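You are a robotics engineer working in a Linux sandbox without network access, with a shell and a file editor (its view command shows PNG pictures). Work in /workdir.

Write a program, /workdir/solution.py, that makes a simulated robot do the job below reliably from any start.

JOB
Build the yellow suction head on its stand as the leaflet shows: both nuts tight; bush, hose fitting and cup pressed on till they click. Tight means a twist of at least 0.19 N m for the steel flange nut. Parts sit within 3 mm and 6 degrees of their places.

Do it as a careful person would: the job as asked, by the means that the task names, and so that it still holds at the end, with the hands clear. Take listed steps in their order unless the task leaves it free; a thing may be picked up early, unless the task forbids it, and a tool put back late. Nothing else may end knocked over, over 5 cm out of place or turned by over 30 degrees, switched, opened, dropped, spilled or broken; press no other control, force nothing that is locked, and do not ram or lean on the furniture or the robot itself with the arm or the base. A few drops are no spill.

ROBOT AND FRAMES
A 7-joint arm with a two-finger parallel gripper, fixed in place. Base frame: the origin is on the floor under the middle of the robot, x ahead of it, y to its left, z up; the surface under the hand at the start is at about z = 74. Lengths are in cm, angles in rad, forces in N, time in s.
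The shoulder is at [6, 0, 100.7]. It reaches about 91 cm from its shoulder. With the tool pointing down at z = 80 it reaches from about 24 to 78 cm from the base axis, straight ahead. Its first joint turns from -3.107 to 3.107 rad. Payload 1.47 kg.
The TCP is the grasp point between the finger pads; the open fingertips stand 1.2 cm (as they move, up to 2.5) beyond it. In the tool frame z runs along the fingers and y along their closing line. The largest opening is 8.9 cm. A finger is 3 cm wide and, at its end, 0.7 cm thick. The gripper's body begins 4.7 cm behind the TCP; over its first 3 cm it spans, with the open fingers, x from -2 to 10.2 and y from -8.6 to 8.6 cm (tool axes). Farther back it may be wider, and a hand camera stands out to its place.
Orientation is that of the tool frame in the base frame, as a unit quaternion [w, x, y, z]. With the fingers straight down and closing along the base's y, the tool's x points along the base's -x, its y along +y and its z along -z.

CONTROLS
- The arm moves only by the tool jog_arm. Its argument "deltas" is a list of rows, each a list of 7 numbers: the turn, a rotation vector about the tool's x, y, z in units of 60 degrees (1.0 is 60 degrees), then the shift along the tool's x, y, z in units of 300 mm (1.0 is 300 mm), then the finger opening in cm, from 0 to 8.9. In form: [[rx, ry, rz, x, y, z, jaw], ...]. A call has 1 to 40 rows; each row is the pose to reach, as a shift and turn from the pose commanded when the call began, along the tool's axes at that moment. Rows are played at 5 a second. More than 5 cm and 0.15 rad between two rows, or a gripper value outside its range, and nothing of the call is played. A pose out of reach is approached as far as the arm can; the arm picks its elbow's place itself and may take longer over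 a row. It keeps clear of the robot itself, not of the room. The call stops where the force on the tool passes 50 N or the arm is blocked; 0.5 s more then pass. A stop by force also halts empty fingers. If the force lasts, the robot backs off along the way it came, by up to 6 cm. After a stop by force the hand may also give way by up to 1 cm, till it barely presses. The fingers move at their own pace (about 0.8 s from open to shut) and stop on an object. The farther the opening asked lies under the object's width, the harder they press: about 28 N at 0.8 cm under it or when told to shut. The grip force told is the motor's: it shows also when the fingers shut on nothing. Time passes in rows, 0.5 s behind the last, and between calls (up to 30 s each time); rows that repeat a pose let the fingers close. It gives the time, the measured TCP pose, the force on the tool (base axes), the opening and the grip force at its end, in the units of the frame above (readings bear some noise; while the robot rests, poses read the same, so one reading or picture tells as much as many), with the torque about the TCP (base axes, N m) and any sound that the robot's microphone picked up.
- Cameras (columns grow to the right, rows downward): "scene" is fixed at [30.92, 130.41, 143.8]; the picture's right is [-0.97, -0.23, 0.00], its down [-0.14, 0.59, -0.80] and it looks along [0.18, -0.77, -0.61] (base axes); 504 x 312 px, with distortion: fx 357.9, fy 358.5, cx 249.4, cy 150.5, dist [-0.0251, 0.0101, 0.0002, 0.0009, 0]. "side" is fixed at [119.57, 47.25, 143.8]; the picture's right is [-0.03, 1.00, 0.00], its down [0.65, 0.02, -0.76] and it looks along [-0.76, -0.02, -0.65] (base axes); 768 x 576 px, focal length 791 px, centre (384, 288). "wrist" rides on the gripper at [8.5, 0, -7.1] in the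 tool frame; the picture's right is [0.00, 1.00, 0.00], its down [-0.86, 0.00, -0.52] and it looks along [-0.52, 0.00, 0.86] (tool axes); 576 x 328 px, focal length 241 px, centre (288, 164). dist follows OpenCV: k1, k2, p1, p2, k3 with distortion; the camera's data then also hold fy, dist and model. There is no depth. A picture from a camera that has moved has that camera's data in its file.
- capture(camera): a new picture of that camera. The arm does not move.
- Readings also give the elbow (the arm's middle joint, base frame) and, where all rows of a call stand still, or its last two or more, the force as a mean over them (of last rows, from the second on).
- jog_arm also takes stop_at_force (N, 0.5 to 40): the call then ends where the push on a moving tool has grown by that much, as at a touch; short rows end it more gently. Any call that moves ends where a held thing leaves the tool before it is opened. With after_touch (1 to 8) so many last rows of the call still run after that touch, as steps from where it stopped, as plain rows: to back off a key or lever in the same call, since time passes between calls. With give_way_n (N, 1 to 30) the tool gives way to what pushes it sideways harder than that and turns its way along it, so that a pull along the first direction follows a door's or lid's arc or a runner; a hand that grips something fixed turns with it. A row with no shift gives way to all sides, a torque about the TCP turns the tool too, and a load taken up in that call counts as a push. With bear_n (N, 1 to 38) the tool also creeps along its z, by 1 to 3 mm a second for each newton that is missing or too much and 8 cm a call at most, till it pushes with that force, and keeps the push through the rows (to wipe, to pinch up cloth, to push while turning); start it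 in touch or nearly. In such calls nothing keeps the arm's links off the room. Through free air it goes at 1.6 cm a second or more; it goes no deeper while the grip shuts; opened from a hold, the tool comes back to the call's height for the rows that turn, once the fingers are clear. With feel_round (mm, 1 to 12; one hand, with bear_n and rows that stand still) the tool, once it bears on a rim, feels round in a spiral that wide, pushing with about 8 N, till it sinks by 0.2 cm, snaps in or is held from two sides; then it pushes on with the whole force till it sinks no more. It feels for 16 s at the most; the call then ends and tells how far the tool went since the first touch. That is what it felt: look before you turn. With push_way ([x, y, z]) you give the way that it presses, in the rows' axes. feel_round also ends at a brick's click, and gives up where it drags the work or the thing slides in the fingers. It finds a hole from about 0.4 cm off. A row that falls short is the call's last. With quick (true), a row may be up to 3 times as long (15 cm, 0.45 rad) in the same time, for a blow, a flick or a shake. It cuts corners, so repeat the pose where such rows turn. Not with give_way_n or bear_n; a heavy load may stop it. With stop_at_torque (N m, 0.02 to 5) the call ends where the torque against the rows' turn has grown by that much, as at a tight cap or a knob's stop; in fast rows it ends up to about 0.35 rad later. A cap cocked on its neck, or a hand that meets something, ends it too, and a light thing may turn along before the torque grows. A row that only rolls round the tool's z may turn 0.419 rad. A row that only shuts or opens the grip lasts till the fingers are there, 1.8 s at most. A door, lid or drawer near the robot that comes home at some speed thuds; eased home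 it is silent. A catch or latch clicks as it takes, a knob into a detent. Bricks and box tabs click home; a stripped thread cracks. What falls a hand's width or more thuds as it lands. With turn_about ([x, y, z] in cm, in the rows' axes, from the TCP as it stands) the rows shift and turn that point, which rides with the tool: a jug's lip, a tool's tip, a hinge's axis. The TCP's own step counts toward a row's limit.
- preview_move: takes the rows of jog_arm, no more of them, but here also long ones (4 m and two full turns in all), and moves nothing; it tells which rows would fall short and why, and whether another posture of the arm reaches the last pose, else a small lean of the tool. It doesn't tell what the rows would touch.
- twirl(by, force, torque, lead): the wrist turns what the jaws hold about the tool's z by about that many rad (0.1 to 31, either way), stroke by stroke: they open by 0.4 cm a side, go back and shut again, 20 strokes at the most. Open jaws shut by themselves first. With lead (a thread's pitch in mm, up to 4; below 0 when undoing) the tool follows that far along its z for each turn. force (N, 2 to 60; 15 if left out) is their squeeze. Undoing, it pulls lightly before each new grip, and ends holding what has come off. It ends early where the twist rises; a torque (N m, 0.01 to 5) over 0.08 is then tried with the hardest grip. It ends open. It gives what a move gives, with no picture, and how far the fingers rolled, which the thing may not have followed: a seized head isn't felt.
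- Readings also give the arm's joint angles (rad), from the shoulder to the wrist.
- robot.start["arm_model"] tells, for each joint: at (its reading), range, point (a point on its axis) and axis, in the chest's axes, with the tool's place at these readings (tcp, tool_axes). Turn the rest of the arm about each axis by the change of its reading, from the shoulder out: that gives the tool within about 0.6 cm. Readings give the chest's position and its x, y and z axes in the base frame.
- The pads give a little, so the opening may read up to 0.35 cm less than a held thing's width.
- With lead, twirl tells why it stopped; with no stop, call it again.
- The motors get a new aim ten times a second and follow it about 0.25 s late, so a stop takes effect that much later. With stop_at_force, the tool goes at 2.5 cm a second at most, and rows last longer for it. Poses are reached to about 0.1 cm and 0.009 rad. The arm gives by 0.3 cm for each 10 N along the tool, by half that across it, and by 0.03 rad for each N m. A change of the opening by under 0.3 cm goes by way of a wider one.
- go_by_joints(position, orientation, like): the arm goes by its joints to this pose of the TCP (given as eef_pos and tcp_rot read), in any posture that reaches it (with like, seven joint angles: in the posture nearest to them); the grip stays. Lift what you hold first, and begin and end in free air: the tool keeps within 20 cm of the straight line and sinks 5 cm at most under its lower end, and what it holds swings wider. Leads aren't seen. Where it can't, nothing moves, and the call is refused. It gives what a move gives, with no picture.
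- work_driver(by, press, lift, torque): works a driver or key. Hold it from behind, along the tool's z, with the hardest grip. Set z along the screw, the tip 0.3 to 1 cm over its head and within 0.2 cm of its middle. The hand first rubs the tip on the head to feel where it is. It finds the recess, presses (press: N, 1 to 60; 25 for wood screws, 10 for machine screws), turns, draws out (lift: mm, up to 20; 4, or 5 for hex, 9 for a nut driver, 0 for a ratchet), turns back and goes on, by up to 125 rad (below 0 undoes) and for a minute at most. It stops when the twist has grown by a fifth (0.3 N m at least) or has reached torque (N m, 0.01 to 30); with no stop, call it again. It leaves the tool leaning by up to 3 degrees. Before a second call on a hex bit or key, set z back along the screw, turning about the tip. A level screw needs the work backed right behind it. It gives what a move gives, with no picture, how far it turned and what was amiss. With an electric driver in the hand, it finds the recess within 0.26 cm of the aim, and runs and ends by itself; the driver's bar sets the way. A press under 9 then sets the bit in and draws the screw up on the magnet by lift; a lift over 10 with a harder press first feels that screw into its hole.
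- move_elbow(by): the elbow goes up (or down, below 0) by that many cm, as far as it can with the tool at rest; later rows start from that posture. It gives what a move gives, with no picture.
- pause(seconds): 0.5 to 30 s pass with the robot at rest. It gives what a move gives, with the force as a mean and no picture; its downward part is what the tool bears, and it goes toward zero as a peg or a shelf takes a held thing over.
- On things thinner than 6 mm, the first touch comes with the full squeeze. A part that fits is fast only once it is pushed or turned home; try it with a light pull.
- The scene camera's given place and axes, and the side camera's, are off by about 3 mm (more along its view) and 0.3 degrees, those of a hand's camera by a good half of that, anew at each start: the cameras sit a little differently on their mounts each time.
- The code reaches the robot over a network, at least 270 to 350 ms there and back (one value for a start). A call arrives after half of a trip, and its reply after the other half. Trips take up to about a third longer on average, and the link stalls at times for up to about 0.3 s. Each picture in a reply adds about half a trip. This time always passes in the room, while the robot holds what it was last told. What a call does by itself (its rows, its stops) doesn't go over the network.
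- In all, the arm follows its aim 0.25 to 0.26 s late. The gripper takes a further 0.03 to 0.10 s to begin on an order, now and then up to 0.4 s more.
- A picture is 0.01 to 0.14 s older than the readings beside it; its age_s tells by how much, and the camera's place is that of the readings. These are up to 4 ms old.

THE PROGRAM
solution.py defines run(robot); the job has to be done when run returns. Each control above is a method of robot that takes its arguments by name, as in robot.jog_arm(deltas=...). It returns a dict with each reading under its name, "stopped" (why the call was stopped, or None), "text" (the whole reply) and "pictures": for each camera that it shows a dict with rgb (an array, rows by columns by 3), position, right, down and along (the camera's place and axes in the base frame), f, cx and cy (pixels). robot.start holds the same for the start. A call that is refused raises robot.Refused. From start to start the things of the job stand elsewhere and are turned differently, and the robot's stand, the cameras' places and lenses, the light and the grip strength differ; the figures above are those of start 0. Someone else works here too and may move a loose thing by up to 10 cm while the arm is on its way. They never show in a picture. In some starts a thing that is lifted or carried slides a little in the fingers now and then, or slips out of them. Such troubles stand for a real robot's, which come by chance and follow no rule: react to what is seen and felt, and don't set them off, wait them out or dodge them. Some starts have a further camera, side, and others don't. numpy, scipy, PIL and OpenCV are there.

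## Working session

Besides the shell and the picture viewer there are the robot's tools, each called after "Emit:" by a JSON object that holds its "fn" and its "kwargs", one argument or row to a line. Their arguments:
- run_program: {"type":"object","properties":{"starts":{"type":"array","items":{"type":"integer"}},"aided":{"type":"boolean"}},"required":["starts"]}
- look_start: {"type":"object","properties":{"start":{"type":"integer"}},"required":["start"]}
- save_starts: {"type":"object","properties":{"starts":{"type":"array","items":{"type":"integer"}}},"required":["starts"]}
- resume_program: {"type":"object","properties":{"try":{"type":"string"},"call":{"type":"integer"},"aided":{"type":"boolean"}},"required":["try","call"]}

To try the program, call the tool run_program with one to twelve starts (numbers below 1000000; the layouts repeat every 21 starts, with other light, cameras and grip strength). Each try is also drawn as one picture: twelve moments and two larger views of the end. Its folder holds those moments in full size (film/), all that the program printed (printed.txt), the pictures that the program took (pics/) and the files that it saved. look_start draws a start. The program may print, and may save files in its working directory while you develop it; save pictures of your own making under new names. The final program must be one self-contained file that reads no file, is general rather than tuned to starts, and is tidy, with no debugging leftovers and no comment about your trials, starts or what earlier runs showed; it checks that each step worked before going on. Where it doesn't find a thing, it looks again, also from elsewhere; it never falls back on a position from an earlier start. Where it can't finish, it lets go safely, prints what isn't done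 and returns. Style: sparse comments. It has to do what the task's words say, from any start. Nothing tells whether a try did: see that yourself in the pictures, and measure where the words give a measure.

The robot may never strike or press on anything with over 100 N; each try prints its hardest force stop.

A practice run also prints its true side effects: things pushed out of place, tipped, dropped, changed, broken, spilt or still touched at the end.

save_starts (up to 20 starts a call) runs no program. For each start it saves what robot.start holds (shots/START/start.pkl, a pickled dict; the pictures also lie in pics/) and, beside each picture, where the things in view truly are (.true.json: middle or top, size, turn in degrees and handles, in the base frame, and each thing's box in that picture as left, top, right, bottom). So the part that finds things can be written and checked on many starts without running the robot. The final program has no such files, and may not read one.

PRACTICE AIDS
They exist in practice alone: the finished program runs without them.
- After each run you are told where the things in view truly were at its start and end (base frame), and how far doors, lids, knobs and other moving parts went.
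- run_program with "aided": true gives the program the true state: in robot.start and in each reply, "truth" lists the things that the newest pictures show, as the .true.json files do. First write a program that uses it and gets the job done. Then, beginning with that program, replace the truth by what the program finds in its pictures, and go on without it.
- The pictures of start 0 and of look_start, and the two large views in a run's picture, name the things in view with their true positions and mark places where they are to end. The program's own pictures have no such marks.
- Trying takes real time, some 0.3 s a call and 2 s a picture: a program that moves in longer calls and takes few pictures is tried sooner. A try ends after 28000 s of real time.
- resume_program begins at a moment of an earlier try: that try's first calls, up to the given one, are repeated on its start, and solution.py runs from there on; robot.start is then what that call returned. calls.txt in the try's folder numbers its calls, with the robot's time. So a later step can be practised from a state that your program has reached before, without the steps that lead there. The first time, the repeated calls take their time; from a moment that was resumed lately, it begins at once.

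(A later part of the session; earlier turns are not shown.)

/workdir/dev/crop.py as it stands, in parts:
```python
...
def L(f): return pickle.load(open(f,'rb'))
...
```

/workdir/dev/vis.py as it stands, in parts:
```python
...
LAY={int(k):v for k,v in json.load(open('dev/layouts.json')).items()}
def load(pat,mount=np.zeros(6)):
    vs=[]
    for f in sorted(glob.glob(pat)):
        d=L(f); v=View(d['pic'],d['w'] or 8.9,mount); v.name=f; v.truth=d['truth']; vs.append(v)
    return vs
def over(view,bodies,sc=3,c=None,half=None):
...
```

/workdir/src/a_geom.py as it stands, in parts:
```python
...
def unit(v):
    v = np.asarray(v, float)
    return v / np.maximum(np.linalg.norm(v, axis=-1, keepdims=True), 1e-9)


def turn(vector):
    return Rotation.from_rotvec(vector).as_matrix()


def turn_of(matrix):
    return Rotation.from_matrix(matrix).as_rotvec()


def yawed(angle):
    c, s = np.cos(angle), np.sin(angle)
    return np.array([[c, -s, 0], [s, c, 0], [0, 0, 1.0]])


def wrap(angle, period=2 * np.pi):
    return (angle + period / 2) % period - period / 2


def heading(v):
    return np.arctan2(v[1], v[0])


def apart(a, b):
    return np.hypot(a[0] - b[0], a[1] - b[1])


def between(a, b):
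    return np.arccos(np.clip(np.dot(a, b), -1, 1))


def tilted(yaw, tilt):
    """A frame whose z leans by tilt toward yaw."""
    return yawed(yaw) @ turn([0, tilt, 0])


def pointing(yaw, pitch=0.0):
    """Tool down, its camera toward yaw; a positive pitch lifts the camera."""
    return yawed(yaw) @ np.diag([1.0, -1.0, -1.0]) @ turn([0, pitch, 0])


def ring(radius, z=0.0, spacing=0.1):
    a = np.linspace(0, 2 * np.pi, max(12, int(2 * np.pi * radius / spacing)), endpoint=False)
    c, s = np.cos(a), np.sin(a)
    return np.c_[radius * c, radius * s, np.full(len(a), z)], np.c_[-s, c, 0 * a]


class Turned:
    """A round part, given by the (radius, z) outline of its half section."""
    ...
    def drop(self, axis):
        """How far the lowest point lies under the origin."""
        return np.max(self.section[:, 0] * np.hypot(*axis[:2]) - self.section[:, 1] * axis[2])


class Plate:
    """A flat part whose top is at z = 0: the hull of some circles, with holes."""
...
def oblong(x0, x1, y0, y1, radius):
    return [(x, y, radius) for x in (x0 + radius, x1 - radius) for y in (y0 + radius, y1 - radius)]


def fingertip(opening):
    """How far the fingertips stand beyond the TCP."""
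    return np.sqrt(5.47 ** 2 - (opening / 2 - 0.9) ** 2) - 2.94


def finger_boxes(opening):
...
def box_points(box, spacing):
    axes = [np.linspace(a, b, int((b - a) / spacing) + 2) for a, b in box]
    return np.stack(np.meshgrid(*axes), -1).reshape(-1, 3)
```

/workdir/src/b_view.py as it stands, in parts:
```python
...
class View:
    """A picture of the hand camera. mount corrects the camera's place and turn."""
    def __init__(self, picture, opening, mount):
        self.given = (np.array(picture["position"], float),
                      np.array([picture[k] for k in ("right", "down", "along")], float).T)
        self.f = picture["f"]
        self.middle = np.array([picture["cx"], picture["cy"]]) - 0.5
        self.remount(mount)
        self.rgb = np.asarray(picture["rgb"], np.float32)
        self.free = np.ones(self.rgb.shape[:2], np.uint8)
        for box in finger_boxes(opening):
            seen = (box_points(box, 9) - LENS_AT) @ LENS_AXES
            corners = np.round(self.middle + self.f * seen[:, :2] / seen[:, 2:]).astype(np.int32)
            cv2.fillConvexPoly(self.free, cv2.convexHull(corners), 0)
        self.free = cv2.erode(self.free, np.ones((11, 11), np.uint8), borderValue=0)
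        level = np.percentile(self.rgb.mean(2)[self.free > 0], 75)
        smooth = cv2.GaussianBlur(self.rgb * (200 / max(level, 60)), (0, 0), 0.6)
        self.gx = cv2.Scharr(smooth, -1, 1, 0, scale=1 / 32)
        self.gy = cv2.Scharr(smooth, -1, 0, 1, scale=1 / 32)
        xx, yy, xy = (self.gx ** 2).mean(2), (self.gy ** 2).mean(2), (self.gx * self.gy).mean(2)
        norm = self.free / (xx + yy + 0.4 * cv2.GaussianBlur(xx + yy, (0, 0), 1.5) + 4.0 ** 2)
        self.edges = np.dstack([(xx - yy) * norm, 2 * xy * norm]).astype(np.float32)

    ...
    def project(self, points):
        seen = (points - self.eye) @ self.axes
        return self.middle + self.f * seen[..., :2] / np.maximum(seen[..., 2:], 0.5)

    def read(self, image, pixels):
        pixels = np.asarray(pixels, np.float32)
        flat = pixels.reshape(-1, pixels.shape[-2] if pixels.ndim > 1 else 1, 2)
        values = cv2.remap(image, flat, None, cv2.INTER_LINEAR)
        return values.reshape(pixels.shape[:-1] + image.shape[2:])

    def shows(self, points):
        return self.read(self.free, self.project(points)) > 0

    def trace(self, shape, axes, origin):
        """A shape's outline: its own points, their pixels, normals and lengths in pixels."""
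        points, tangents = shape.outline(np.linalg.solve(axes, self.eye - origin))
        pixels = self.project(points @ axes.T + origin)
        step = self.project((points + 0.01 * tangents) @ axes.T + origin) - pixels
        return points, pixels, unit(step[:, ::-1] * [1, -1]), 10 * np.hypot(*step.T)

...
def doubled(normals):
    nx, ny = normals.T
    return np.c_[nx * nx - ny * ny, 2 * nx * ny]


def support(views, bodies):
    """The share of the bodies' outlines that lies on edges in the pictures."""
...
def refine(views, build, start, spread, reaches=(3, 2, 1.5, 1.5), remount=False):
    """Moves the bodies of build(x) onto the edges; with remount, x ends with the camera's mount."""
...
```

```bash
cd /workdir
cat > src/c_find.py <<'E'
def stepped(bore, *steps):
    z = -sum(height for _, height in steps) / 2
    section = [(bore, z)]
    for radius, height in steps:
        section += [(radius, z), (radius, z + height)]
        z += height
    return section + [(bore, z)]


class Kind:
    """A small part: its shape, the tilts at which it rests, and the stretch that is gripped."""

    def __init__(self, name, section, rests, width, grip, colour="grey"):
        self.name, self.shape, self.rests = name, Turned(section), np.radians(rests)
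        self.width, self.grip, self.colour = width, grip, colour


NUT = Kind("nut", stepped(0.3, (0.75, 0.5), (1.17, 0.9)), (0, 52, 90, 180), 2.35, (-0.2, 0.7))
FITTING = Kind("hose fitting", stepped(0, (0.39, 0.9), (0.8, 1.6), (0.69, 0.4))[:-1]
               + [(0.3, 1.45), (0.3, 0.3), (0, 0.3)], (0, 90, 180), 1.6, (-0.55, 1.05), "blue")
BUSH = Kind("guide bush", stepped(0.42, (0.68, 0.9), (1.1, 1.1)), (0, 65, 90, 180), 2.2,
            (-0.1, 1.0), "brass")
STEM = Kind("cup stem", stepped(0, (0.39, 2.1), (0.86, 1.5), (0.28, 0.7)), (0, 79, 90, 180), 1.6,
            (-0.05, 1.45))
CUP = Kind("suction cup", [(0.3, -1.1), (0.7, -1.1), (0.7, -0.2), (1.0, 0.2), (0.8, 0.5),
                           (1.25, 1.1), (0.3, 0.2)], (0, 76, 90, 180), 2.5, (-0.2, 1.1))
KINDS = (NUT, FITTING, BUSH, STEM, CUP)

# The stand's frame: origin on the board under the flange's middle, x the way the head points.
STUDS = ((0.0, -2.5), (0.0, 2.5))
FITTING_HOLE, BUSH_HOLE = (6.8, 0.0), (11.5, 0.0)
TABLE, FLANGE_TOP, DISC_TOP, ARM_TOP, STUD_TOP = -0.8, 5.0, 5.8, 6.8, 7.8
HOLDERS = ((18.8, 1.8, 1.2, 2.2), (24.8, 1.8, 1.1, 1.2))
DISC = Plate([(0, 0, 3.39)], 0.78, [(*xy, 0.32) for xy in STUDS], 0.15)
ARM = Plate([(0, 0, 3.7), (11.5, 0, 1.6)], 0.95,
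            [(*xy, 0.32) for xy in STUDS] + [(*FITTING_HOLE, 0.41), (*BUSH_HOLE, 0.71)])
BASE = Plate(oblong(-4.97, 13.97, -4.77, 4.77, 0.1), 0.95)
BOARD = Plate(oblong(-16.2, 27.8, -12.2, 7.8, 1.4), 0.7, spacing=0.8)
FLANGE = Turned(stepped(0, (3.57, 0.9)), 0.15)
STUD = Turned(stepped(0, (0.3, 2.8)))
STAND = ([(BASE, (0, 0, 1.0)), (FLANGE, (0, 0, 4.5)), (BOARD, (0, 0, -0.05))]
         + [(STUD, (*xy, 6.4)) for xy in STUDS]
         + [(Turned(stepped(0.45, (r, h))), (x, y, h / 2)) for x, y, r, h in HOLDERS])
WORK_AREA = (-19.0, 34.0, -13.4, 22.0)


def block(x0, x1, y0, y1, top, foot=-9.0):
    return [(x0 + x1) / 2, (y0 + y1) / 2, (x1 - x0) / 2, (y1 - y0) / 2, 0, foot, top]


def post(x, y, radius, top, foot=-9.0):
    return [x, y, 0, 0, radius, foot, top]


SURFACES = [block(-80, 90, -13.4, 90, TABLE), block(-16.2, 27.8, -12.2, 7.8, 0),
            block(29.3, 75, -12.2, 7.8, 0), block(-5, 14, -4.8, 4.8, 1.0),
            post(0, 0, 3.6, FLANGE_TOP, 4.0)]
OBSTACLES = ([post(0, 0, 2.5, 4.0)] + [post(*xy, 0.3, STUD_TOP, 4.0) for xy in STUDS]
             + [post(x, y, r, h) for x, y, r, h in HOLDERS]
             + [block(-14, 14, 19.3, 70, 6.6), block(-30, 40, 36, 90, 14), block(13, 23, 18.4, 30, 0.9),
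                block(31, 37.5, -12, 7, 1.6), block(37.5, 75, -12, 7, 5), block(-60, -18.5, -13, 0, 13),
                block(-60, -18.5, -3, 8, 22)])


def distance_to(solids, points):
    x, y, half_x, half_y, radius, foot, top = np.array(solids, float).T
    dx, dy = abs(points[..., :1] - x) - half_x, abs(points[..., 1:2] - y) - half_y
    flat = np.hypot(np.maximum(dx, 0), np.maximum(dy, 0)) + np.minimum(np.maximum(dx, dy), 0) - radius
    tall = np.maximum(foot - points[..., 2:], points[..., 2:] - top)
    outside = np.hypot(np.maximum(flat, 0), np.maximum(tall, 0))
    return (outside + np.minimum(np.maximum(flat, tall), 0)).min(-1)


class Part:
    """Where a thing is. kind is a Kind, DISC or ARM."""

    def __init__(self, kind, axes, origin, merit=0.0):
        self.kind, self.axes, self.origin, self.merit = kind, axes, np.array(origin, float), merit
        self.shape = getattr(kind, "shape", kind)

    @property
    def axis(self):
        return self.axes[:, 2]

    @property
    def tilt(self):
        return between(self.axis, UP)

    @property
    def body(self):
        return self.shape, self.axes, self.origin


class Bench:
    """The stand's frame and all that stands around it."""

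    def __init__(self, yaw, origin):
        self.yaw, self.axes, self.origin = yaw, yawed(yaw), np.array(origin, float)
        self.parts = []

    def world(self, *local):
        return self.origin + self.axes @ local

    def local(self, points):
        return (points - self.origin) @ self.axes

    def bodies(self):
        return [(shape, self.axes, self.world(*at)) for shape, at in STAND]

    def posts_of(self, part):
        at, axes = self.local(part.origin), self.axes.T @ part.axes
        if part.kind is DISC:
            return [post(*at[:2], 3.4, at[2], at[2] - 0.8)]
        if part.kind is ARM:
            return [post(*(at + axes[:, 0] * 11.5 * s)[:2], 3.7 - 2.1 * s, at[2], at[2] - 1.0)
                    for s in np.linspace(0, 1, 9)]
        shape = part.shape
        low, high = at[2] - shape.drop(part.axis), at[2] + shape.drop(-part.axis)
        return [post(*(at + axes[:, 2] * z)[:2], shape.radius, high, low)
                for z in (0.6 * shape.low, 0.6 * shape.high)]

    def surfaces(self):
        return SURFACES + [p for part in self.parts if part.kind in (DISC, ARM)
                           for p in self.posts_of(part)]

    def solids(self, but=()):
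        return SURFACES + OBSTACLES + [p for part in self.parts if part not in but
                                       for p in self.posts_of(part)]

    def in_sight(self, eye, point, but=()):
        ray = point + np.arange(1.5, 16, 0.7)[:, None] * unit(eye - point)
        solids = [s for s in self.solids(but) if s[4] != 0.3]
        return distance_to(solids, self.local(ray)).min() > 0.45

    def seeing(self, views, point, but=(), most=6):
        around = point + np.array([[0.6, 0.6, 0], [-0.6, 0.6, 0], [0.6, -0.6, 0], [-0.6, -0.6, 0]])
        good = [v for v in views if v.shows(around).all() and self.in_sight(v.eye, point, but)]
        return sorted(good, key=lambda v: np.linalg.norm(v.eye - point))[:most]


def plan_grid(x0, x1, y0, y1, z, step):
    x, y = np.meshgrid(np.arange(x0, x1, step), np.arange(y0, y1, step))
    return np.dstack([x, y, np.full(x.shape, z)])


def level_bodies(bodies, x):
    """The bodies, shifted by x[:3] and turned by x[3] about the first one's origin."""
    spin, pivot = yawed(x[3]), bodies[0][2]
    return [(shape, spin @ axes, pivot + x[:3] + spin @ (origin - pivot))
            for shape, axes, origin in bodies]


def find_stand(view, board_z):
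    """Looks for the stand's dark base with the round flange on it."""
    step = 0.25
    grid = plan_grid(view.eye[0] - 50, view.eye[0] + 50, view.eye[1] - 50, view.eye[1] + 50,
                     board_z + 1, step)
    grey = np.log(view.read(view.rgb, view.project(grid)).mean(2) + 25)
    grey = np.where(view.shows(grid), grey, np.median(grey[view.shows(grid)])).astype(np.float32)
    patch = plan_grid(-13, 13.1, -13, 13.1, 0, step)
    guesses = []
    for yaw in np.radians(np.arange(0, 180, 4)):
        x, y = abs(patch @ yawed(yaw)).transpose(2, 0, 1)[:2]
        inner = (x < 9.5) & (y < 4.8)
        outer = (x < 11) & (y < 6.3) & ~inner
        inner &= (x > 8) | (y > 3.3)
        contrast = cv2.filter2D(grey, -1, (outer / outer.sum() - inner / inner.sum()).astype(np.float32))
        for _ in range(3):
            _, best, _, cell = cv2.minMaxLoc(contrast)
            guesses.append((best, yaw, grid[cell[1], cell[0]]))
            cv2.circle(contrast, cell, 25, 0, -1)
    tried, found = [], []
    for _, yaw, middle in sorted(guesses, key=lambda g: -g[0]):
        if len(tried) < 6 and all(apart(middle, other) > 5 for other in tried):
            tried.append(middle)
            for way in (yaw, yaw + np.pi):
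                bodies = Bench(way, middle - yawed(way) @ [4.5, 0, 1]).bodies()[:3]
                x = refine([view], lambda x: level_bodies(bodies, x), np.zeros(4), [1, 1, 0.5, 0.05],
                           (6, 4, 3, 2, 1.5))
                bodies = level_bodies(bodies, x)
                found.append((min(support([view], bodies[:2]), support([view], bodies[2:]) + 0.1),
                              Bench(way + x[3], bodies[0][2] - UP)))
    merit, bench = max(found, key=lambda f: f[0])
    find_stand.last = sorted(round(f[0], 2) for f in found)[::-1][:3]
    return bench if merit > 0.33 and view.shows(bench.world(4.5, 0, 1)) else None


def calibrate(views, bench, mount):
    """Fits the stand, the flat parts and the camera's mount to all pictures at once."""
    groups = [bench.bodies()] + [[part.body] for part in bench.parts]

    def build(x):
        return [body for k, group in enumerate(groups) for body in level_bodies(group, x[4 * k:])]

    spread = [0.4, 0.4, 0.4, 0.02] * len(groups) + [0.2, 0.2, 0.4, 0.004, 0.004, 0.004]
    reaches = (3, 2, 1.5, 1.5) if bench.parts else (6, 5, 4, 3, 3, 2, 1.5)
    x = refine(views, build, np.r_[np.zeros(4 * len(groups)), mount], spread, reaches, True)
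    fitted = Bench(bench.yaw + x[3], bench.origin + x[:3])
    fitted.parts = [Part(part.kind, *body[1:]) for part, body in zip(bench.parts, build(x)[len(STAND):])]
    return fitted, x[-6:]


def fit_plate(views, part, reaches=(4, 3, 2, 1.5, 1.5), rise=0.1):
    def build(x):
        return level_bodies([part.body], x)

    body = build(refine(views, build, np.zeros(4), [0.5, 0.5, rise, 0.15], reaches))[0]
    return Part(part.kind, *body[1:], support(views, [body]))


def sweep(view, body, shifts, blur=1.2):
    """The edge support of a body at each of many shifts, and its outline's length."""
    if not hasattr(view, "soft"):
        view.soft = cv2.GaussianBlur(view.edges, (0, 0), blur)
    _, pixels, normals, lengths = view.trace(*body)
    moved = view.project(body[2] + shifts) - view.project(body[2])
    values = view.read(view.soft, pixels + moved[:, None]).reshape(len(shifts), -1)
    return values @ (doubled(normals) * lengths[:, None]).ravel(), lengths.sum()


def find_plate(views, bench, plate):
    """Searches the work area for the disc or the arm, lying flat."""
    step, found = 0.25, []
    heights = (1.8, 1.0, 0.2) if plate is ARM else (0.8, 0.0, 1.8)
    yaws = np.radians(np.arange(0, 360, 3)) if plate is ARM else [0.0]
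    for height in heights:
        grid = plan_grid(WORK_AREA[0], WORK_AREA[1], WORK_AREA[2], WORK_AREA[3], height, step)
        points = grid @ bench.axes.T + bench.origin
        shown = np.array([v.shows(points) for v in views])
        plans = sum(v.read(v.rgb, v.project(points)) * s[..., None] for v, s in zip(views, shown))
        plan = cv2.GaussianBlur((plans / np.maximum(shown.sum(0), 1)[..., None]).astype(np.float32), (0, 0), 0.8)
        gx, gy = (cv2.Scharr(plan, -1, *d, scale=1 / 32) for d in ((1, 0), (0, 1)))
        xx, yy, xy = (gx ** 2).mean(2), (gy ** 2).mean(2), (gx * gy).mean(2)
        edges = np.dstack([xx - yy, 2 * xy]) / (xx + yy + 5.0 ** 2)[..., None]
        guesses = []
        for yaw in yaws:
            cells = np.round(plate.rim @ yawed(yaw).T / step).astype(int)
            half = abs(cells).max()
            mask = np.zeros((2 * half + 1, 2 * half + 1, 2), np.float32)
            mask[cells[:, 1] + half, cells[:, 0] + half] = -doubled((plate.along @ yawed(yaw).T)[:, :2])
            score = sum(cv2.filter2D(edges[..., k], -1, mask[..., k], borderType=0) for k in (0, 1))
            score[np.hypot(grid[..., 0], grid[..., 1]) < 6] = 0
            _, best, _, cell = cv2.minMaxLoc(score)
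            guesses.append((best, yaw, points[cell[1], cell[0]]))
        _, yaw, at = max(guesses, key=lambda g: g[0])
        near = bench.seeing(views, at, bench.parts)
        if not near:
            continue
        part = fit_plate(near, Part(plate, yawed(bench.yaw + yaw), at), rise=0.3)
        if plate is DISC:
            turns = [Part(DISC, yawed(a), part.origin) for a in np.radians(np.arange(0, 180, 3))]
            part = fit_plate(near, max(turns, key=lambda p: support(near, [p.body])), (2, 1.5, 1.5))
        found.append(part)
    best = max(found, key=lambda p: p.merit, default=None)
    return best if best and best.merit > 0.4 else None


def colours_at(views, part):
    """The shares of brass, blue and dark pixels on a part."""
    low, high = part.kind.grip if part.kind is not FITTING else (-0.4, 1.4)
    cloud = np.vstack([ring(0.6 * part.shape.radius, z, 0.3)[0] for z in np.linspace(low, high, 5)])
    pixels = []
    for view in views:
        at = view.project(cloud @ part.axes.T + part.origin)
        pixels.append(view.read(view.rgb, at)[view.read(view.free, at) > 0] / view.white)
    red, _, blue = np.vstack(pixels + [np.ones((1, 3))]).T
    return (np.mean((blue < 0.33 * red) & (red > 0.25)), np.mean(blue > 1.5 * red + 0.08),
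            np.mean(np.maximum(red, blue) < 0.33))


def rate(views, part):
    """How well the pictures bear a small part out."""
    brass, blue, dark = colours_at(views, part)
    fits = {"brass": brass > 0.25, "blue": blue > 0.04 or (dark > 0.5 and part.tilt > 1),
            "grey": brass < 0.3 and blue < 0.08}[part.kind.colour]
    length = np.mean([v.trace(*part.body)[3].sum() * np.linalg.norm(v.eye - part.origin) / v.f
                      for v in views])
    return support(views, [part.body]) * (length / 15) ** 0.3 * (1 if fits else 0.4)


def fit_part(views, part, reaches=(3, 2, 1.5, 1.5), rise=0.15, lean=0.1):
    def build(x):
        return [(part.shape, part.axes @ turn([x[3], x[4], 0]), part.origin + x[:3])]

    body = build(refine(views, build, np.zeros(5), [0.3, 0.3, rise, lean, lean], reaches))[0]
    fitted = Part(part.kind, *body[1:])
    fitted.merit = rate(views, fitted)
    return fitted


def recognise(views, bench, spot, kinds=KINDS, span=1.2, but=()):
    """The best pose of each kind of part resting near a spot, best first."""
    at, surfaces = bench.local(spot), bench.surfaces()
    blocking = surfaces + OBSTACLES[:5]
    feet = np.vstack([plan_grid(at[0] - span, at[0] + span, at[1] - span, at[1] + span, top, 0.15)
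                      .reshape(-1, 3) for top in sorted({round(s[6], 2) for s in surfaces})])
    feet = feet[(distance_to(surfaces, feet - 0.1 * UP) < 0.2) & (distance_to(blocking, feet + 0.6 * UP) > 0.3)]
    shifts = feet @ bench.axes.T + bench.origin - spot
    found = []
    for kind in kinds:
        guesses = [(9.0, Part(kind, np.eye(3), bench.world(x, y, h - kind.grip[0])))
                   for x, y, _, h in HOLDERS if kind in (STEM, FITTING) and apart(at, (x, y)) < 2 * span]
        for tilt in kind.rests if len(feet) else ():
            scores = []
            for yaw in np.radians(np.arange(0, 360, 15)) if np.sin(tilt) > 0.1 else [0]:
                axes = tilted(yaw, tilt)
                origin = spot + shifts.mean(0) + kind.shape.drop(axes[:, 2]) * UP
                sums = [sweep(v, (kind.shape, axes, origin), shifts - shifts.mean(0)) for v in views]
                score = sum(s for s, _ in sums) / sum(n for _, n in sums)
                scores.append((score.max(), Part(kind, axes, origin + shifts[score.argmax()] - shifts.mean(0))))
            guesses += sorted(scores, key=lambda g: -g[0])[:2]
        guesses = [g for _, g in sorted(guesses, key=lambda g: -g[0])[:4]]
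        if guesses:
            found.append(max((fit_part(views, g) for g in guesses), key=lambda p: p.merit))
    return sorted(found, key=lambda p: -p.merit)


def likely_spots(views, bench, most=36):
    """Places where the pictures agree on edges that run all ways."""
    step, maps, grids = 0.25, [], []
    for height in (0.0, 0.8, 1.8):
        grid = plan_grid(*WORK_AREA[:2], WORK_AREA[2] - 0.5, WORK_AREA[3], height, step)
        points = grid @ bench.axes.T + bench.origin
        total, count = 0, 0
        for view in views:
            if not hasattr(view, "corners"):
                size = np.linalg.norm(view.edges, axis=2)
                blur = [cv2.GaussianBlur(x, (0, 0), 6) for x in (size ** 2, view.edges * size[..., None])]
                view.corners = blur[0] - np.linalg.norm(blur[1], axis=2)
            weight = view.shows(points) / np.linalg.norm(points - view.eye, axis=2) ** 4
            total = total + weight * np.sqrt(np.maximum(view.read(view.corners, view.project(points)), 0))
            count = count + weight
        maps.append(total / (count + 3e-7))
        grids.append(points)
    score, level = np.max(maps, axis=0).astype(np.float32), np.argmax(maps, axis=0)
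    spots = []
    while len(spots) < most:
        _, best, _, cell = cv2.minMaxLoc(score)
        if best < 0.16:
            break
        spots.append(grids[level[cell[1], cell[0]]][cell[1], cell[0]])
        cv2.circle(score, cell, 8, 0, -1)
    return spots


def find_parts(views, bench, wanted):
    """Picks one place for each wanted part, as far as the pictures show them."""
    options = []
    for spot in likely_spots(views, bench):
        near = bench.seeing(views, spot + 0.5 * UP, most=4)
        if len(near) >= 2:
            options += recognise(near, bench, spot, set(wanted))
    wanted, chosen = list(wanted), []
    find_parts.last = options
    for part in sorted(options, key=lambda p: -p.merit):
        free = all(np.linalg.norm(part.origin - other.origin) > 1.9 for other in chosen + bench.parts)
        if part.kind in wanted and part.merit > 0.2 and free:
            wanted.remove(part.kind)
            chosen.append(part)
    return chosen


E
python3 - <<'E'
s=open('/workdir/src/b_view.py').read()
s=s.replace("""        level = np.percentile(self.rgb.mean(2)[self.free > 0], 75)
""","""        pixels = self.rgb[self.free > 0][::7]
        level = np.percentile(pixels.mean(1), 75)
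        bright = pixels[pixels.mean(1) >= level]
        self.white = np.maximum(np.median(bright[bright[:, 2] >= np.median(bright[:, 2])], axis=0), 60)
""")
open('/workdir/src/b_view.py','w').write(s)
E
cat > dev/ev1.py <<'E'
exec(open('dev/vis.py').read())
for s in (0,1,5,6,8,9,12,14,16,18,19,20):
    t0=time.time(); T={t['name']:t for t in LAY[s]}
    ov=load(f'runs/008_start{s}/over.pkl')[0]; b=find_stand(ov,74.8)
    if b is None: print(s,'none',find_stand.last); continue
    vs=load(f'runs/008_start{s}/sv*.pkl')
    e0=b.world(4.5,0,3.9)-T['flange stand']['centre']
    b,m=calibrate(vs,b,np.zeros(6)); t1=time.time()
    b.parts=[find_plate(vs,b,p) for p in (DISC,ARM)]; me=[p.merit for p in b.parts]
    b,m=calibrate(vs,b,m)
    d,a=b.parts
    print(s,find_stand.last,e0.round(1),b.world(4.5,0,3.9)-T['flange stand']['centre'],round(np.degrees(wrap(b.yaw)),2),m[:3].round(2),np.round(refine.last,2),np.round(me,2),(d.origin-T['flange disc']['centre']).round(2),round(wrap(np.degrees(heading(d.axes[:,0]))-T['flange disc']['yaw'],180),1),b.local(a.origin).round(2),round(np.degrees(heading(a.axes[:,0])),1),round(t1-t0),round(time.time()-t1))
    pickle.dump((b.yaw,b.origin,m,[(p.axes,p.origin) for p in b.parts]),open(f'dev/cal{s}.pkl','wb'))
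E
python3 dev/ev1.py
```

```text
0 [np.float64(0.64), np.float64(0.17), np.float64(0.11)] [-0.3  0.2  0.1] [-0.065  0.027 -0.101] -44.93 [ 0.14 -0.09  0.17] [ 0.23 -0.14] [0.75 0.71] [-0.05  0.05  0.28] 0.1 [-12.    -7.21   1.75] 45.1 3 7
1 [np.float64(0.74), np.float64(0.17), np.float64(0.1)] [ 0.2  0.1 -0.3] [ 0.068  0.086 -0.135] -44.94 [-0.19 -0.02 -0.25] [ 0.23 -0.06] [0.74 0.71] [0.08 0.09 0.22] 0.1 [-12.02  -7.19   1.75] 45.0 3 7
5 [np.float64(0.6), np.float64(0.26), np.float64(0.13)] [-0.1 -0.1 -0.6] [ 0.087  0.052 -0.151] -44.95 [ 0.04 -0.04 -0.61] [ 0.24 -0.29] [0.72 0.7 ] [ 0.09 -0.03  0.22] 0.2 [-12.03  -7.21   1.72] 45.0 2 8
6 [np.float64(0.7), np.float64(0.24), np.float64(0.13)] [ 0.2 -0.1  0. ] [ 0.055 -0.048 -0.03 ] -44.93 [-0.09 -0.06  0.18] [ 0.24 -0.13] [0.73 0.71] [ 0.07 -0.04  0.34] -0.1 [-12.03  -7.21   1.73] 45.1 2 8
8 [np.float64(0.7), np.float64(0.21), np.float64(0.11)] [-0.3 -0.   0. ] [-0.091 -0.03  -0.123] -44.9 [-0.01 -0.14  0.19] [ 0.22 -0.05] [0.78 0.72] [-0.09 -0.09  0.27] -0.1 [-12.03  -7.2    1.8 ] 45.1 2 8
9 [np.float64(0.68), np.float64(0.26), np.float64(0.17)] [ 0.1 -0.1  0.1] [ 0.083 -0.019 -0.1  ] -44.9 [-0.05  0.06  0.18] [ 0.23 -0.09] [0.75 0.72] [ 0.18 -0.02  0.3 ] -0.3 [-12.02  -7.2    1.73] 45.1 2 9
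12 [np.float64(0.64), np.float64(0.2), np.float64(0.11)] [-0.   0.2  0.3] [-0.068  0.09  -0.011] -44.95 [-0.05  0.11  0.29] [ 0.23 -0.05] [0.76 0.72] [-0.1   0.1   0.41] 0.3 [-12.    -7.2    1.78] 45.1 3 7
14 [np.float64(0.74), np.float64(0.18), np.float64(0.12)] [-0.2  0.1  0.1] [-0.015  0.099 -0.072] -44.98 [ 0.06 -0.24  0.18] [0.23 0.04] [0.76 0.71] [-0.02  0.11  0.3 ] -0.1 [-12.02  -7.2    1.8 ] 45.0 2 8
16 [np.float64(0.65), np.float64(0.22), np.float64(0.11)] [ 0.   0.2 -0.4] [ 0.13   0.092 -0.131] -44.92 [ 0.08 -0.06 -0.11] [ 0.25 -0.15] [0.71 0.7 ] [0.15 0.01 0.23] 0.1 [-12.03  -7.2    1.78] 45.1 2 7
18 [np.float64(0.7), np.float64(0.24), np.float64(0.15)] [ 0.1 -0.2  0. ] [-0.011 -0.102 -0.079] -44.94 [-0.22  0.08  0.16] [ 0.24 -0.14] [0.75 0.7 ] [-0.06 -0.08  0.29] -0.6 [-12.    -7.2    1.77] 45.1 2 9
19 [np.float64(0.64), np.float64(0.24), np.float64(0.12)] [-0.2  0.   0.1] [-0.037  0.006 -0.097] -44.94 [ 0.08 -0.    0.19] [ 0.24 -0.14] [0.73 0.69] [-0.02  0.02  0.25] 0.2 [-12.02  -7.2    1.76] 45.0 2 9
20 [np.float64(0.68), np.float64(0.16), np.float64(0.11)] [-0.   0.1  0.1] [ 0.001  0.064 -0.094] -45.02 [ 0.04 -0.01  0.35] [0.21 0.02] [0.79 0.73] [-0.    0.07  0.3 ] -0.0 [-12.    -7.21   1.78] 45.0 3 8
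```

```bash
cd /workdir; cat >> dev/vis.py <<'E'
NAMES={'steel flange nut':'nut','cup stem':'cup stem','guide bush':'guide bush','hose fitting':'hose fitting','suction cup':'suction cup'}
def calibrated(s):
    yaw,o,m,ps=L(f'dev/cal{s}.pkl'); b=Bench(yaw,o); b.parts=[Part(k,*p) for k,p in zip((DISC,ARM),ps)]
    return load(f'runs/008_start{s}/sv*.pkl',m),b,m
E
cat > dev/ev2.py <<'E'
exec(open('dev/vis.py').read())
for s in map(int,sys.argv[1:]):
    t0=time.time(); vs,b,m=calibrated(s)
    n=len(likely_spots(vs,b)); ps=find_parts(vs,b,[NUT,NUT,FITTING,BUSH,STEM,CUP]); op=find_parts.last
    T=[t for t in LAY[s] if t['name'] in NAMES]; out=[]
    for t in T:
        c=np.array(t['centre']); near=[p for p in op if np.linalg.norm(p.origin-c)<1.5]
        good=[p for p in near if p.kind.name==NAMES[t['name']]]; g=max(good,key=lambda p:p.merit,default=None)
        rival=max([p.merit for p in near if p not in good],default=0)
        if g is None: out.append(f"{t['name'][-4:]} MISSING"); continue
        out.append(f"{'' if g in ps else '!!'}{t['name'][-4:]} {g.merit:.2f}/{rival:.2f} e{np.linalg.norm(g.origin-c+[0,0,.1]):.2f} t{np.degrees(g.tilt)-t['tilt']:.0f}")
    fp=sorted([(round(p.merit,2),p.kind.name[-4:],b.local(p.origin).round().tolist()) for p in op if all(np.linalg.norm(p.origin-t['centre'])>1.9 for t in T)])[::-1][:2]
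    print(s,n,round(time.time()-t0),' | '.join(out),'FP',[(float(a),b_,c) for a,b_,c in fp],flush=True)
E
export OMP_NUM_THREADS=1 OPENBLAS_NUM_THREADS=1; (python3 dev/ev2.py 0 1 5 6 8 9 > /tmp/o1 2>&1 &  python3 dev/ev2.py 12 14 16 18 19 20 > /tmp/o2 2>&1; wait); cat /tmp/o1 /tmp/o2
python3 -c "
exec(open('dev/vis.py').read())
for s in (14,20,6):
  for f in (240,240.6,241.1,241.6,242.2):
    vs,b,m=calibrated(s)
    for v in vs: v.f=f
    b,m=calibrate(vs,b,m); print(s,f,round(refine.last[0],4),b.origin[2].round(3),m[2].round(2),end='; ')
  print()
"
```

```text
0 36 52 stem 0.43/0.16 e0.22 t0 |  nut 0.57/0.33 e0.12 t6 | !! nut 0.40/0.20 e0.16 t-1 | bush 0.71/0.18 e0.12 t2 | ting 0.72/0.16 e0.13 t0 | !! cup 0.42/0.42 e0.15 t3 FP [(0.41, 'nut', [-19.0, -10.0, 0.0]), (0.34, 'ting', [33.0, -5.0, 1.0])]
1 36 51 stem 0.47/0.11 e0.09 t1 |  nut 0.59/0.28 e0.09 t3 |  nut 0.53/0.25 e0.13 t5 | bush 0.70/0.27 e0.15 t2 | ting 0.74/0.14 e0.16 t0 |  cup 0.52/0.41 e0.21 t2 FP [(0.36, 'ting', [32.0, -5.0, 1.0]), (0.34, 'nut', [32.0, -4.0, 1.0])]
5 36 48 stem 0.46/0.27 e0.17 t0 | !! nut 0.52/0.31 e0.17 t1 |  nut 0.56/0.32 e0.16 t2 | bush 0.66/0.19 e0.17 t2 | ting 0.64/0.17 e0.13 t0 | !! cup 0.48/0.52 e0.16 t4 FP [(0.36, 'nut', [15.0, 20.0, 0.0]), (0.35, 'nut', [-19.0, -10.0, 0.0])]
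6 36 58 stem 0.42/0.11 e0.16 t2 |  nut 0.40/0.25 e0.12 t0 |  nut 0.52/0.26 e0.09 t5 | bush 0.69/0.20 e0.15 t2 | ting 0.69/0.16 e0.15 t1 |  cup 0.56/0.49 e0.11 t4 FP [(0.36, 'ting', [33.0, -5.0, 1.0]), (0.34, 'nut', [15.0, 20.0, 0.0])]
8 36 52 stem 0.41/0.07 e0.12 t2 |  nut 0.52/0.24 e0.06 t-0 |  nut 0.52/0.30 e0.09 t3 | bush 0.67/0.23 e0.08 t1 | ting 0.70/0.15 e0.14 t0 |  cup 0.49/0.38 e0.19 t3 FP [(0.37, 'nut', [3.0, -11.0, 1.0]), (0.35, 'ting', [32.0, -5.0, 1.0])]
9 36 66 stem 0.45/0.18 e0.12 t1 | !! nut 0.42/0.24 e0.17 t-1 |  nut 0.60/0.26 e0.12 t3 | bush 0.75/0.27 e0.15 t2 | ting 0.66/0.14 e0.10 t0 |  cup 0.61/0.43 e0.15 t1 FP [(0.56, 'nut', [33.0, -0.0, 1.0]), (0.37, 'stem', [32.0, -0.0, 2.0])]
12 36 52 stem 0.41/0.22 e0.08 t2 |  nut 0.56/0.32 e0.13 t1 |  nut 0.55/0.29 e0.12 t4 | bush 0.59/0.21 e0.18 t2 | ting 0.50/0.39 e0.14 t0 |  cup 0.53/0.46 e0.17 t3 | stem 0.41/0.22 e0.15 t2 |  nut 0.56/0.32 e0.16 t1 FP [(0.39, 'ting', [33.0, -5.0, 1.0]), (0.34, 'nut', [32.0, -4.0, 1.0])]
14 36 52 stem 0.35/0.00 e0.23 t1 |  nut 0.60/0.28 e0.12 t2 |  nut 0.48/0.19 e0.15 t-1 | bush 0.65/0.20 e0.10 t2 | ting 0.73/0.13 e0.14 t0 |  cup 0.58/0.39 e0.19 t3 FP [(0.41, 'nut', [-10.0, 20.0, 0.0]), (0.35, 'ting', [33.0, -5.0, 1.0])]
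16 36 53 stem 0.44/0.15 e0.14 t0 |  nut 0.58/0.42 e0.09 t2 | !! nut 0.39/0.19 e0.18 t-2 | bush 0.67/0.21 e0.09 t1 | ting 0.69/0.13 e0.13 t1 |  cup 0.58/0.47 e0.22 t3 FP [(0.45, 'nut', [-19.0, -10.0, 0.0]), (0.38, 'nut', [28.0, -6.0, 1.0])]
18 36 62 stem 0.39/0.18 e0.15 t1 |  nut 0.64/0.33 e0.06 t2 | !! nut 0.35/0.21 e0.09 t-0 | bush 0.63/0.24 e0.06 t-1 | ting 0.61/0.22 e0.10 t0 |  cup 0.46/0.37 e0.06 t3 FP [(0.37, 'ting', [33.0, -5.0, 1.0]), (0.37, 'nut', [-20.0, -6.0, 0.0])]
19 36 54 stem 0.41/0.09 e0.20 t2 | !! nut 0.29/0.23 e0.38 t1 |  nut 0.58/0.29 e0.17 t7 | bush 0.68/0.19 e0.14 t1 | ting 0.67/0.15 e0.10 t1 |  cup 0.45/0.39 e0.14 t2 FP [(0.39, 'nut', [-19.0, -10.0, 0.0]), (0.35, 'nut', [15.0, 20.0, -0.0])]
20 36 60 stem 0.48/0.17 e0.10 t0 |  nut 0.58/0.26 e0.06 t5 |  nut 0.59/0.24 e0.06 t2 | bush 0.64/0.23 e0.08 t-1 | ting 0.72/0.12 e0.07 t0 |  cup 0.50/0.37 e0.11 t6 FP [(0.44, 'nut', [-10.0, 20.0, 0.0]), (0.37, 'nut', [-20.0, -12.0, 0.0])]
14 240 0.2337 74.762 0.25; 14 240.6 0.2335 74.743 0.21; 14 241.1 0.2339 74.728 0.18; 14 241.6 0.234 74.714 0.15; 14 242.2 0.233 74.697 0.12; 
20 240 0.2147 74.74 0.41; 20 240.6 0.2125 74.722 0.38; 20 241.1 0.2112 74.706 0.35; 20 241.6 0.21 74.689 0.32; 20 242.2 0.209 74.669 0.29; 
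6 240 0.2384 74.814 0.23; 6 240.6 0.2377 74.789 0.2; 6 241.1 0.2369 74.769 0.18; 6 241.6 0.237 74.749 0.16; 6 242.2 0.2376 74.724 0.13; 
```

```bash
cd /workdir
python3 - <<'E'
s=open('/workdir/src/c_find.py').read()
s=s.replace("blocking = surfaces + OBSTACLES[:5]","blocking = surfaces + OBSTACLES")
s=s.replace("-13.4, 90, TABLE)","-13.6, 90, TABLE)")
open('/workdir/src/c_find.py','w').write(s)
E
cat > src/d_hand.py <<'E'
OPEN = 8.9
BODY_BOXES = [((-2.1, 2.8), (-5, 5), (-8, -4.5)), ((-3.7, 3.7), (-5, 5), (-15, -8)),
              ((-5.7, -3.2), (-3.5, 3.5), (-11.6, -7.8)), ((7.4, 10.9), (-1.4, 1.4), (-9.7, -6.3)),
              ((3.5, 7.5), (-0.6, 0.6), (-12.5, -9)), ((-4, 4), (-4.5, 4.5), (-26, -15))]
BODY_POINTS = np.vstack([box_points(box, 2.5) for box in BODY_BOXES])


def finger_points(opening):
    boxes = finger_boxes(opening)
    return np.vstack([box_points(box, 0.75 if k % 5 < 2 else 1.6) for k, box in enumerate(boxes)])


class Hand:
    """Moves the tool and keeps the newest readings."""

    def __init__(self, robot):
        self.robot = robot
        model, chest = robot.start["arm_model"], np.array(robot.start["chest position"])
        frame = np.array(robot.start["chest axes"]).T
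        self.zero, self.limits = np.array(model["at"]), np.array(model["range"])
        self.pivots = np.array(model["point"]) @ frame.T + chest
        self.hinges = unit(np.array(model["axis"]) @ frame.T)
        self.home = frame @ model["tcp"] + chest, frame @ np.array(model["tool_axes"]).T
        self.shoulder = self.pivots[1]
        self.sounds = ""
        self.note(robot.start)
        self.jaw = min(OPEN, self.width)

    def note(self, reply):
        self.reply, self.stopped = reply, reply["stopped"]
        self.at, self.width = np.array(reply["eef_pos"], float), reply["width"]
        self.axes = Rotation.from_quat(np.roll(reply["tcp_rot"], -1)).as_matrix()
        self.force = np.array(reply.get("mean force", reply["force"]), float)
        self.sounds += str(reply.get("sound", ""))
        return reply

    def bearing(self, at):
        return heading(at - self.shoulder)

    def split(self, at, axes):
        """The tool's lean as a rotation vector, and its twist from straight outward."""
        lean = unit(np.cross(-UP, axes[:, 2])) * between(-UP, axes[:, 2])
        return lean, wrap(heading(turn(-lean) @ axes[:, 0]) - self.bearing(at))

    def chain(self, angles):
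        axes, shift, hinges, pivots = np.eye(3), np.zeros(3), [], []
        for spin, hinge, pivot in zip(turn(self.hinges * (angles - self.zero)[:, None]),
                                      self.hinges, self.pivots):
            hinges.append(axes @ hinge)
            pivots.append(axes @ pivot + shift)
            axes, shift = axes @ spin, shift + axes @ (pivot - spin @ pivot)
        return axes @ self.home[0] + shift, axes @ self.home[1], np.array(hinges), np.array(pivots)

    def posture(self, at, axes):
        """Joint angles for a pose with the elbow up, or None."""
        angles = np.array([self.bearing(at), 0.4, 0, 1.8, 0, 0.8, -self.split(at, axes)[1]])
        for k in range(50):
            now, now_axes, hinges, pivots = self.chain(angles)
            error = np.r_[at - now, 30 * turn_of(axes @ now_axes.T)]
            if k > 10 and np.linalg.norm(error) < 0.05:
                return angles
            slopes = np.vstack([np.cross(hinges, now - pivots).T, 30 * hinges.T])
            inverse = slopes.T @ np.linalg.inv(slopes @ slopes.T + 4 * np.eye(6))
            ease = -angles * [0, 0, 0.3, 0, 0.1, 0, 0] * (k < 30)
            step = inverse @ (error - slopes @ ease) + ease
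            angles = np.clip(angles + step / max(1, abs(step).max() / 0.3),
                             self.limits[:, 0] + 0.1, self.limits[:, 1] - 0.1)
        return None

    def stretch(self, at, axes):
        """Roughly how far the wrist is from the shoulder."""
        out = at - 24.7 * axes[:, 2] - self.shoulder
        return np.linalg.norm(out - 7.6 * unit(out - (out @ axes[:, 2]) * axes[:, 2]))

    def reaches(self, at, axes, limit=63.6):
        return 24 < self.stretch(at, axes) < limit and abs(self.split(at, axes)[1]) < 2.8

    def play(self, poses, jaw=None, **options):
        self.jaw = self.jaw if jaw is None else float(np.clip(jaw, 0, OPEN))
        for first in range(0, len(poses), 40):
            origin, frame = (self.at, self.axes) if first == 0 else poses[first - 1]
            rows = [[*(turn_of(frame.T @ axes) / (np.pi / 3)).tolist(),
                     *(frame.T @ (at - origin) / 30).tolist(), self.jaw]
                    for at, axes in poses[first:first + 40]]
            self.note(self.robot.jog_arm(deltas=rows, **options))
            if self.stopped:
                break

    def line(self, start, end, step, swing=0.12):
        """Poses from start to end; the wrist takes the way round that its joint allows."""
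        (lean0, twist0), (lean1, twist1) = self.split(*start), self.split(*end)
        sweep_angle = wrap(self.bearing(end[0]) - self.bearing(start[0])) + twist1 - twist0
        if between(start[1][:, 0], end[1][:, 0]) < 0.5:
            sweep_angle = wrap(sweep_angle)
        count = int(max(np.linalg.norm(end[0] - start[0]) / step,
                        (abs(sweep_angle) + np.linalg.norm(lean1 - lean0)) / swing)) + 1
        yaw = twist0 + self.bearing(start[0])
        return [(start[0] + s * (end[0] - start[0]),
                 turn(lean0 + s * (lean1 - lean0)) @ pointing(yaw + s * sweep_angle))
                for s in np.arange(1, count + 1) / count]

    def move(self, at, axes=None, step=3.0, jaw=None, **options):
        end = np.array(at, float), self.axes if axes is None else axes
        self.play(self.line((self.at, self.axes), end, step), jaw, **options)

    def settle(self, at, axes, within=0.035, tries=5):
        for _ in range(tries):
            if np.linalg.norm(at - self.at) < within and np.linalg.norm(turn_of(self.axes.T @ axes)) < 0.006:
                break
            self.move(self.at + 0.8 * (at - self.at), axes)

    def grip(self, jaw, rows=3):
        self.play([(self.at, self.axes)] * rows, jaw)

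    def bear(self, force, rows=8, **options):
        self.play([(self.at, self.axes)] * rows, bear_n=force, **options)


E
cat > dev/t6.py <<'E'
import pickle
np.set_printoptions(precision=2, suppress=True, linewidth=170)
def brief(h,tag):
    r=h.reply; extra=[l for l in r['text'].split('\n') if not l.startswith(('t:','eef','tcp','force','mean','torque','width','grasp','joint','elbow','chest'))]
    print(f"{tag}: t{r['t']} at{B.local(h.at)} tip{B.local(h.at)[2]-fingertip(h.width):.2f} F{h.force} T{r['torque']} w{h.width} g{r['grasp_force']}",' | '.join(extra)[:260])
def run(robot):
    global B
    h=Hand(robot); mount=np.zeros(6); n=[0]
    def look():
        o=robot.capture(camera='wrist'); n[0]+=1
        pickle.dump(dict(pic=o['pictures']['wrist'],w=h.width,truth=o.get('truth'),p=h.at,R=h.axes),open(f'v{n[0]:03d}.pkl','wb'))
        v=View(o['pictures']['wrist'],h.width,mount); v.truth=o.get('truth'); return v
    def aim(t,d,yaw,pitch):
        R=pointing(yaw,np.radians(pitch)); return t-d*R@LENS_AXES[:,2]-R@LENS_AT,R
    h.move([38,20,106],pointing(0.6,0.44)); b=find_stand(look(),74.8)
    vs=[]
    for u,v,yaw,pitch,d in [(-5,2,0,25,24),(8,0,0,25,24),(21,2,0,25,24),(9,14,0,28,24),(0,0,-90,10,22),(8,0,-100,-10,24),(6,0,90,0,24),(2,0,150,5,24)]:
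        h.move(*aim(b.world(u,v,0),d,b.yaw+np.radians(90+yaw),pitch)); vs.append(look())
    b,mount=calibrate(vs,b,mount); b.parts=[find_plate(vs,b,p) for p in (DISC,ARM)]; b,mount=calibrate(vs,b,mount); B=b
    ps=find_parts(vs,b,[NUT,NUT,FITTING,BUSH,STEM,CUP])
    print(b.origin,mount,[(p.kind.name,p.origin) for p in ps])
    def over(at,R,z=92):
        h.move([*h.at[:2],z]); h.move([*at[:2],z],R); h.move(at,R)
    R=pointing(b.yaw+np.pi/2)
    over(b.world(9,0,4.2),R); h.grip(2); h.move(b.world(9,0,3),step=0.1,stop_at_force=3); brief(h,'base touch'); h.move(h.at+3*UP); h.grip(OPEN)
    pickle.dump((b.yaw,b.origin,mount,[(p.axes,p.origin) for p in b.parts],[(p.kind.name,p.axes,p.origin) for p in ps]),open('state.pkl','wb'))
    b.origin[2]+=0
    for part,top,grip,w in [(b.parts[0],DISC_TOP,0.62,6.8),(b.parts[1],ARM_TOP,0.9,7.4)]:
        yaw=heading(part.axes[:,0]); 
        if part.kind is DISC: yaw=b.yaw+wrap(yaw-b.yaw,np.pi)
        axes=yawed(yaw); R=pointing(yaw)
        g=part.origin+(fingertip(w)-grip+0.1)*UP
        over(g+3*UP,R); look(); h.move(g,R,step=0.4,stop_at_force=5); h.settle(g,R); brief(h,'at'); h.grip(w-1.0,5); brief(h,'gripped'); look()
        off=h.axes.T@(part.origin+0.1*UP-h.at); off[1]=0; rel=h.axes.T@axes; print('off',off)
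        h.move(h.at+3*UP,step=1); brief(h,'lifted')
        R=b.axes@rel.T; th=part.kind.thickness
        pose=lambda z: b.world(0,0,z+0.1)-R@off
        over(pose(STUD_TOP+th+0.8),R); h.settle(pose(STUD_TOP+th+0.3),R); brief(h,'over'); v=look(); print([t for t in v.truth if t['name'] in('flange disc','suction arm')])
        h.move(pose(top-0.3),R,step=0.15,stop_at_force=5); brief(h,'down'); print('want',b.local(pose(top)))
        if h.at[2]>pose(top)[2]+1:
            h.bear(10,feel_round=3); brief(h,'feel')
            h.move(h.at*[1,1,0]+(pose(top-0.3)[2])*UP,R,step=0.15,stop_at_force=8); brief(h,'down')
        h.grip(OPEN,4); h.move(h.at+5*UP); v=look(); print([t for t in v.truth if t['name'] in('flange disc','suction arm')])
    for part,stud in zip([p for p in ps if p.kind is NUT],STUDS):
        R=pointing(b.yaw+np.pi/2); g=part.origin+(fingertip(2.3)-0.35+0.1)*UP
        over(g+3*UP,R); h.grip(4); look(); h.move(g,R,step=0.4,stop_at_force=5); h.settle(g,R); h.grip(1.2,5); brief(h,'gripped'); look()
        off=h.axes.T@(part.origin+0.1*UP-h.at); off[1]=0
        pose=lambda z: b.world(*stud,z+0.1+0.7)-R@off
        over(pose(STUD_TOP+0.8),R); h.settle(pose(STUD_TOP+0.3),R); brief(h,'over'); look()
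        h.move(pose(STUD_TOP-0.6),R,step=0.1,stop_at_force=4); brief(h,'down'); print('want',b.local(pose(STUD_TOP)),b.local(pose(ARM_TOP)))
        for k in range(4):
            h.note(robot.twirl(by=20,force=20,torque=0.25,lead=1.0)); brief(h,'twirl')
            if h.stopped: break
        h.move(h.at+5*UP); v=look(); print([t for t in v.truth if 'nut' in t['name']])
E
cat src/[a-d]_*.py dev/t6.py > solution.py
```

```text
(no output)
```

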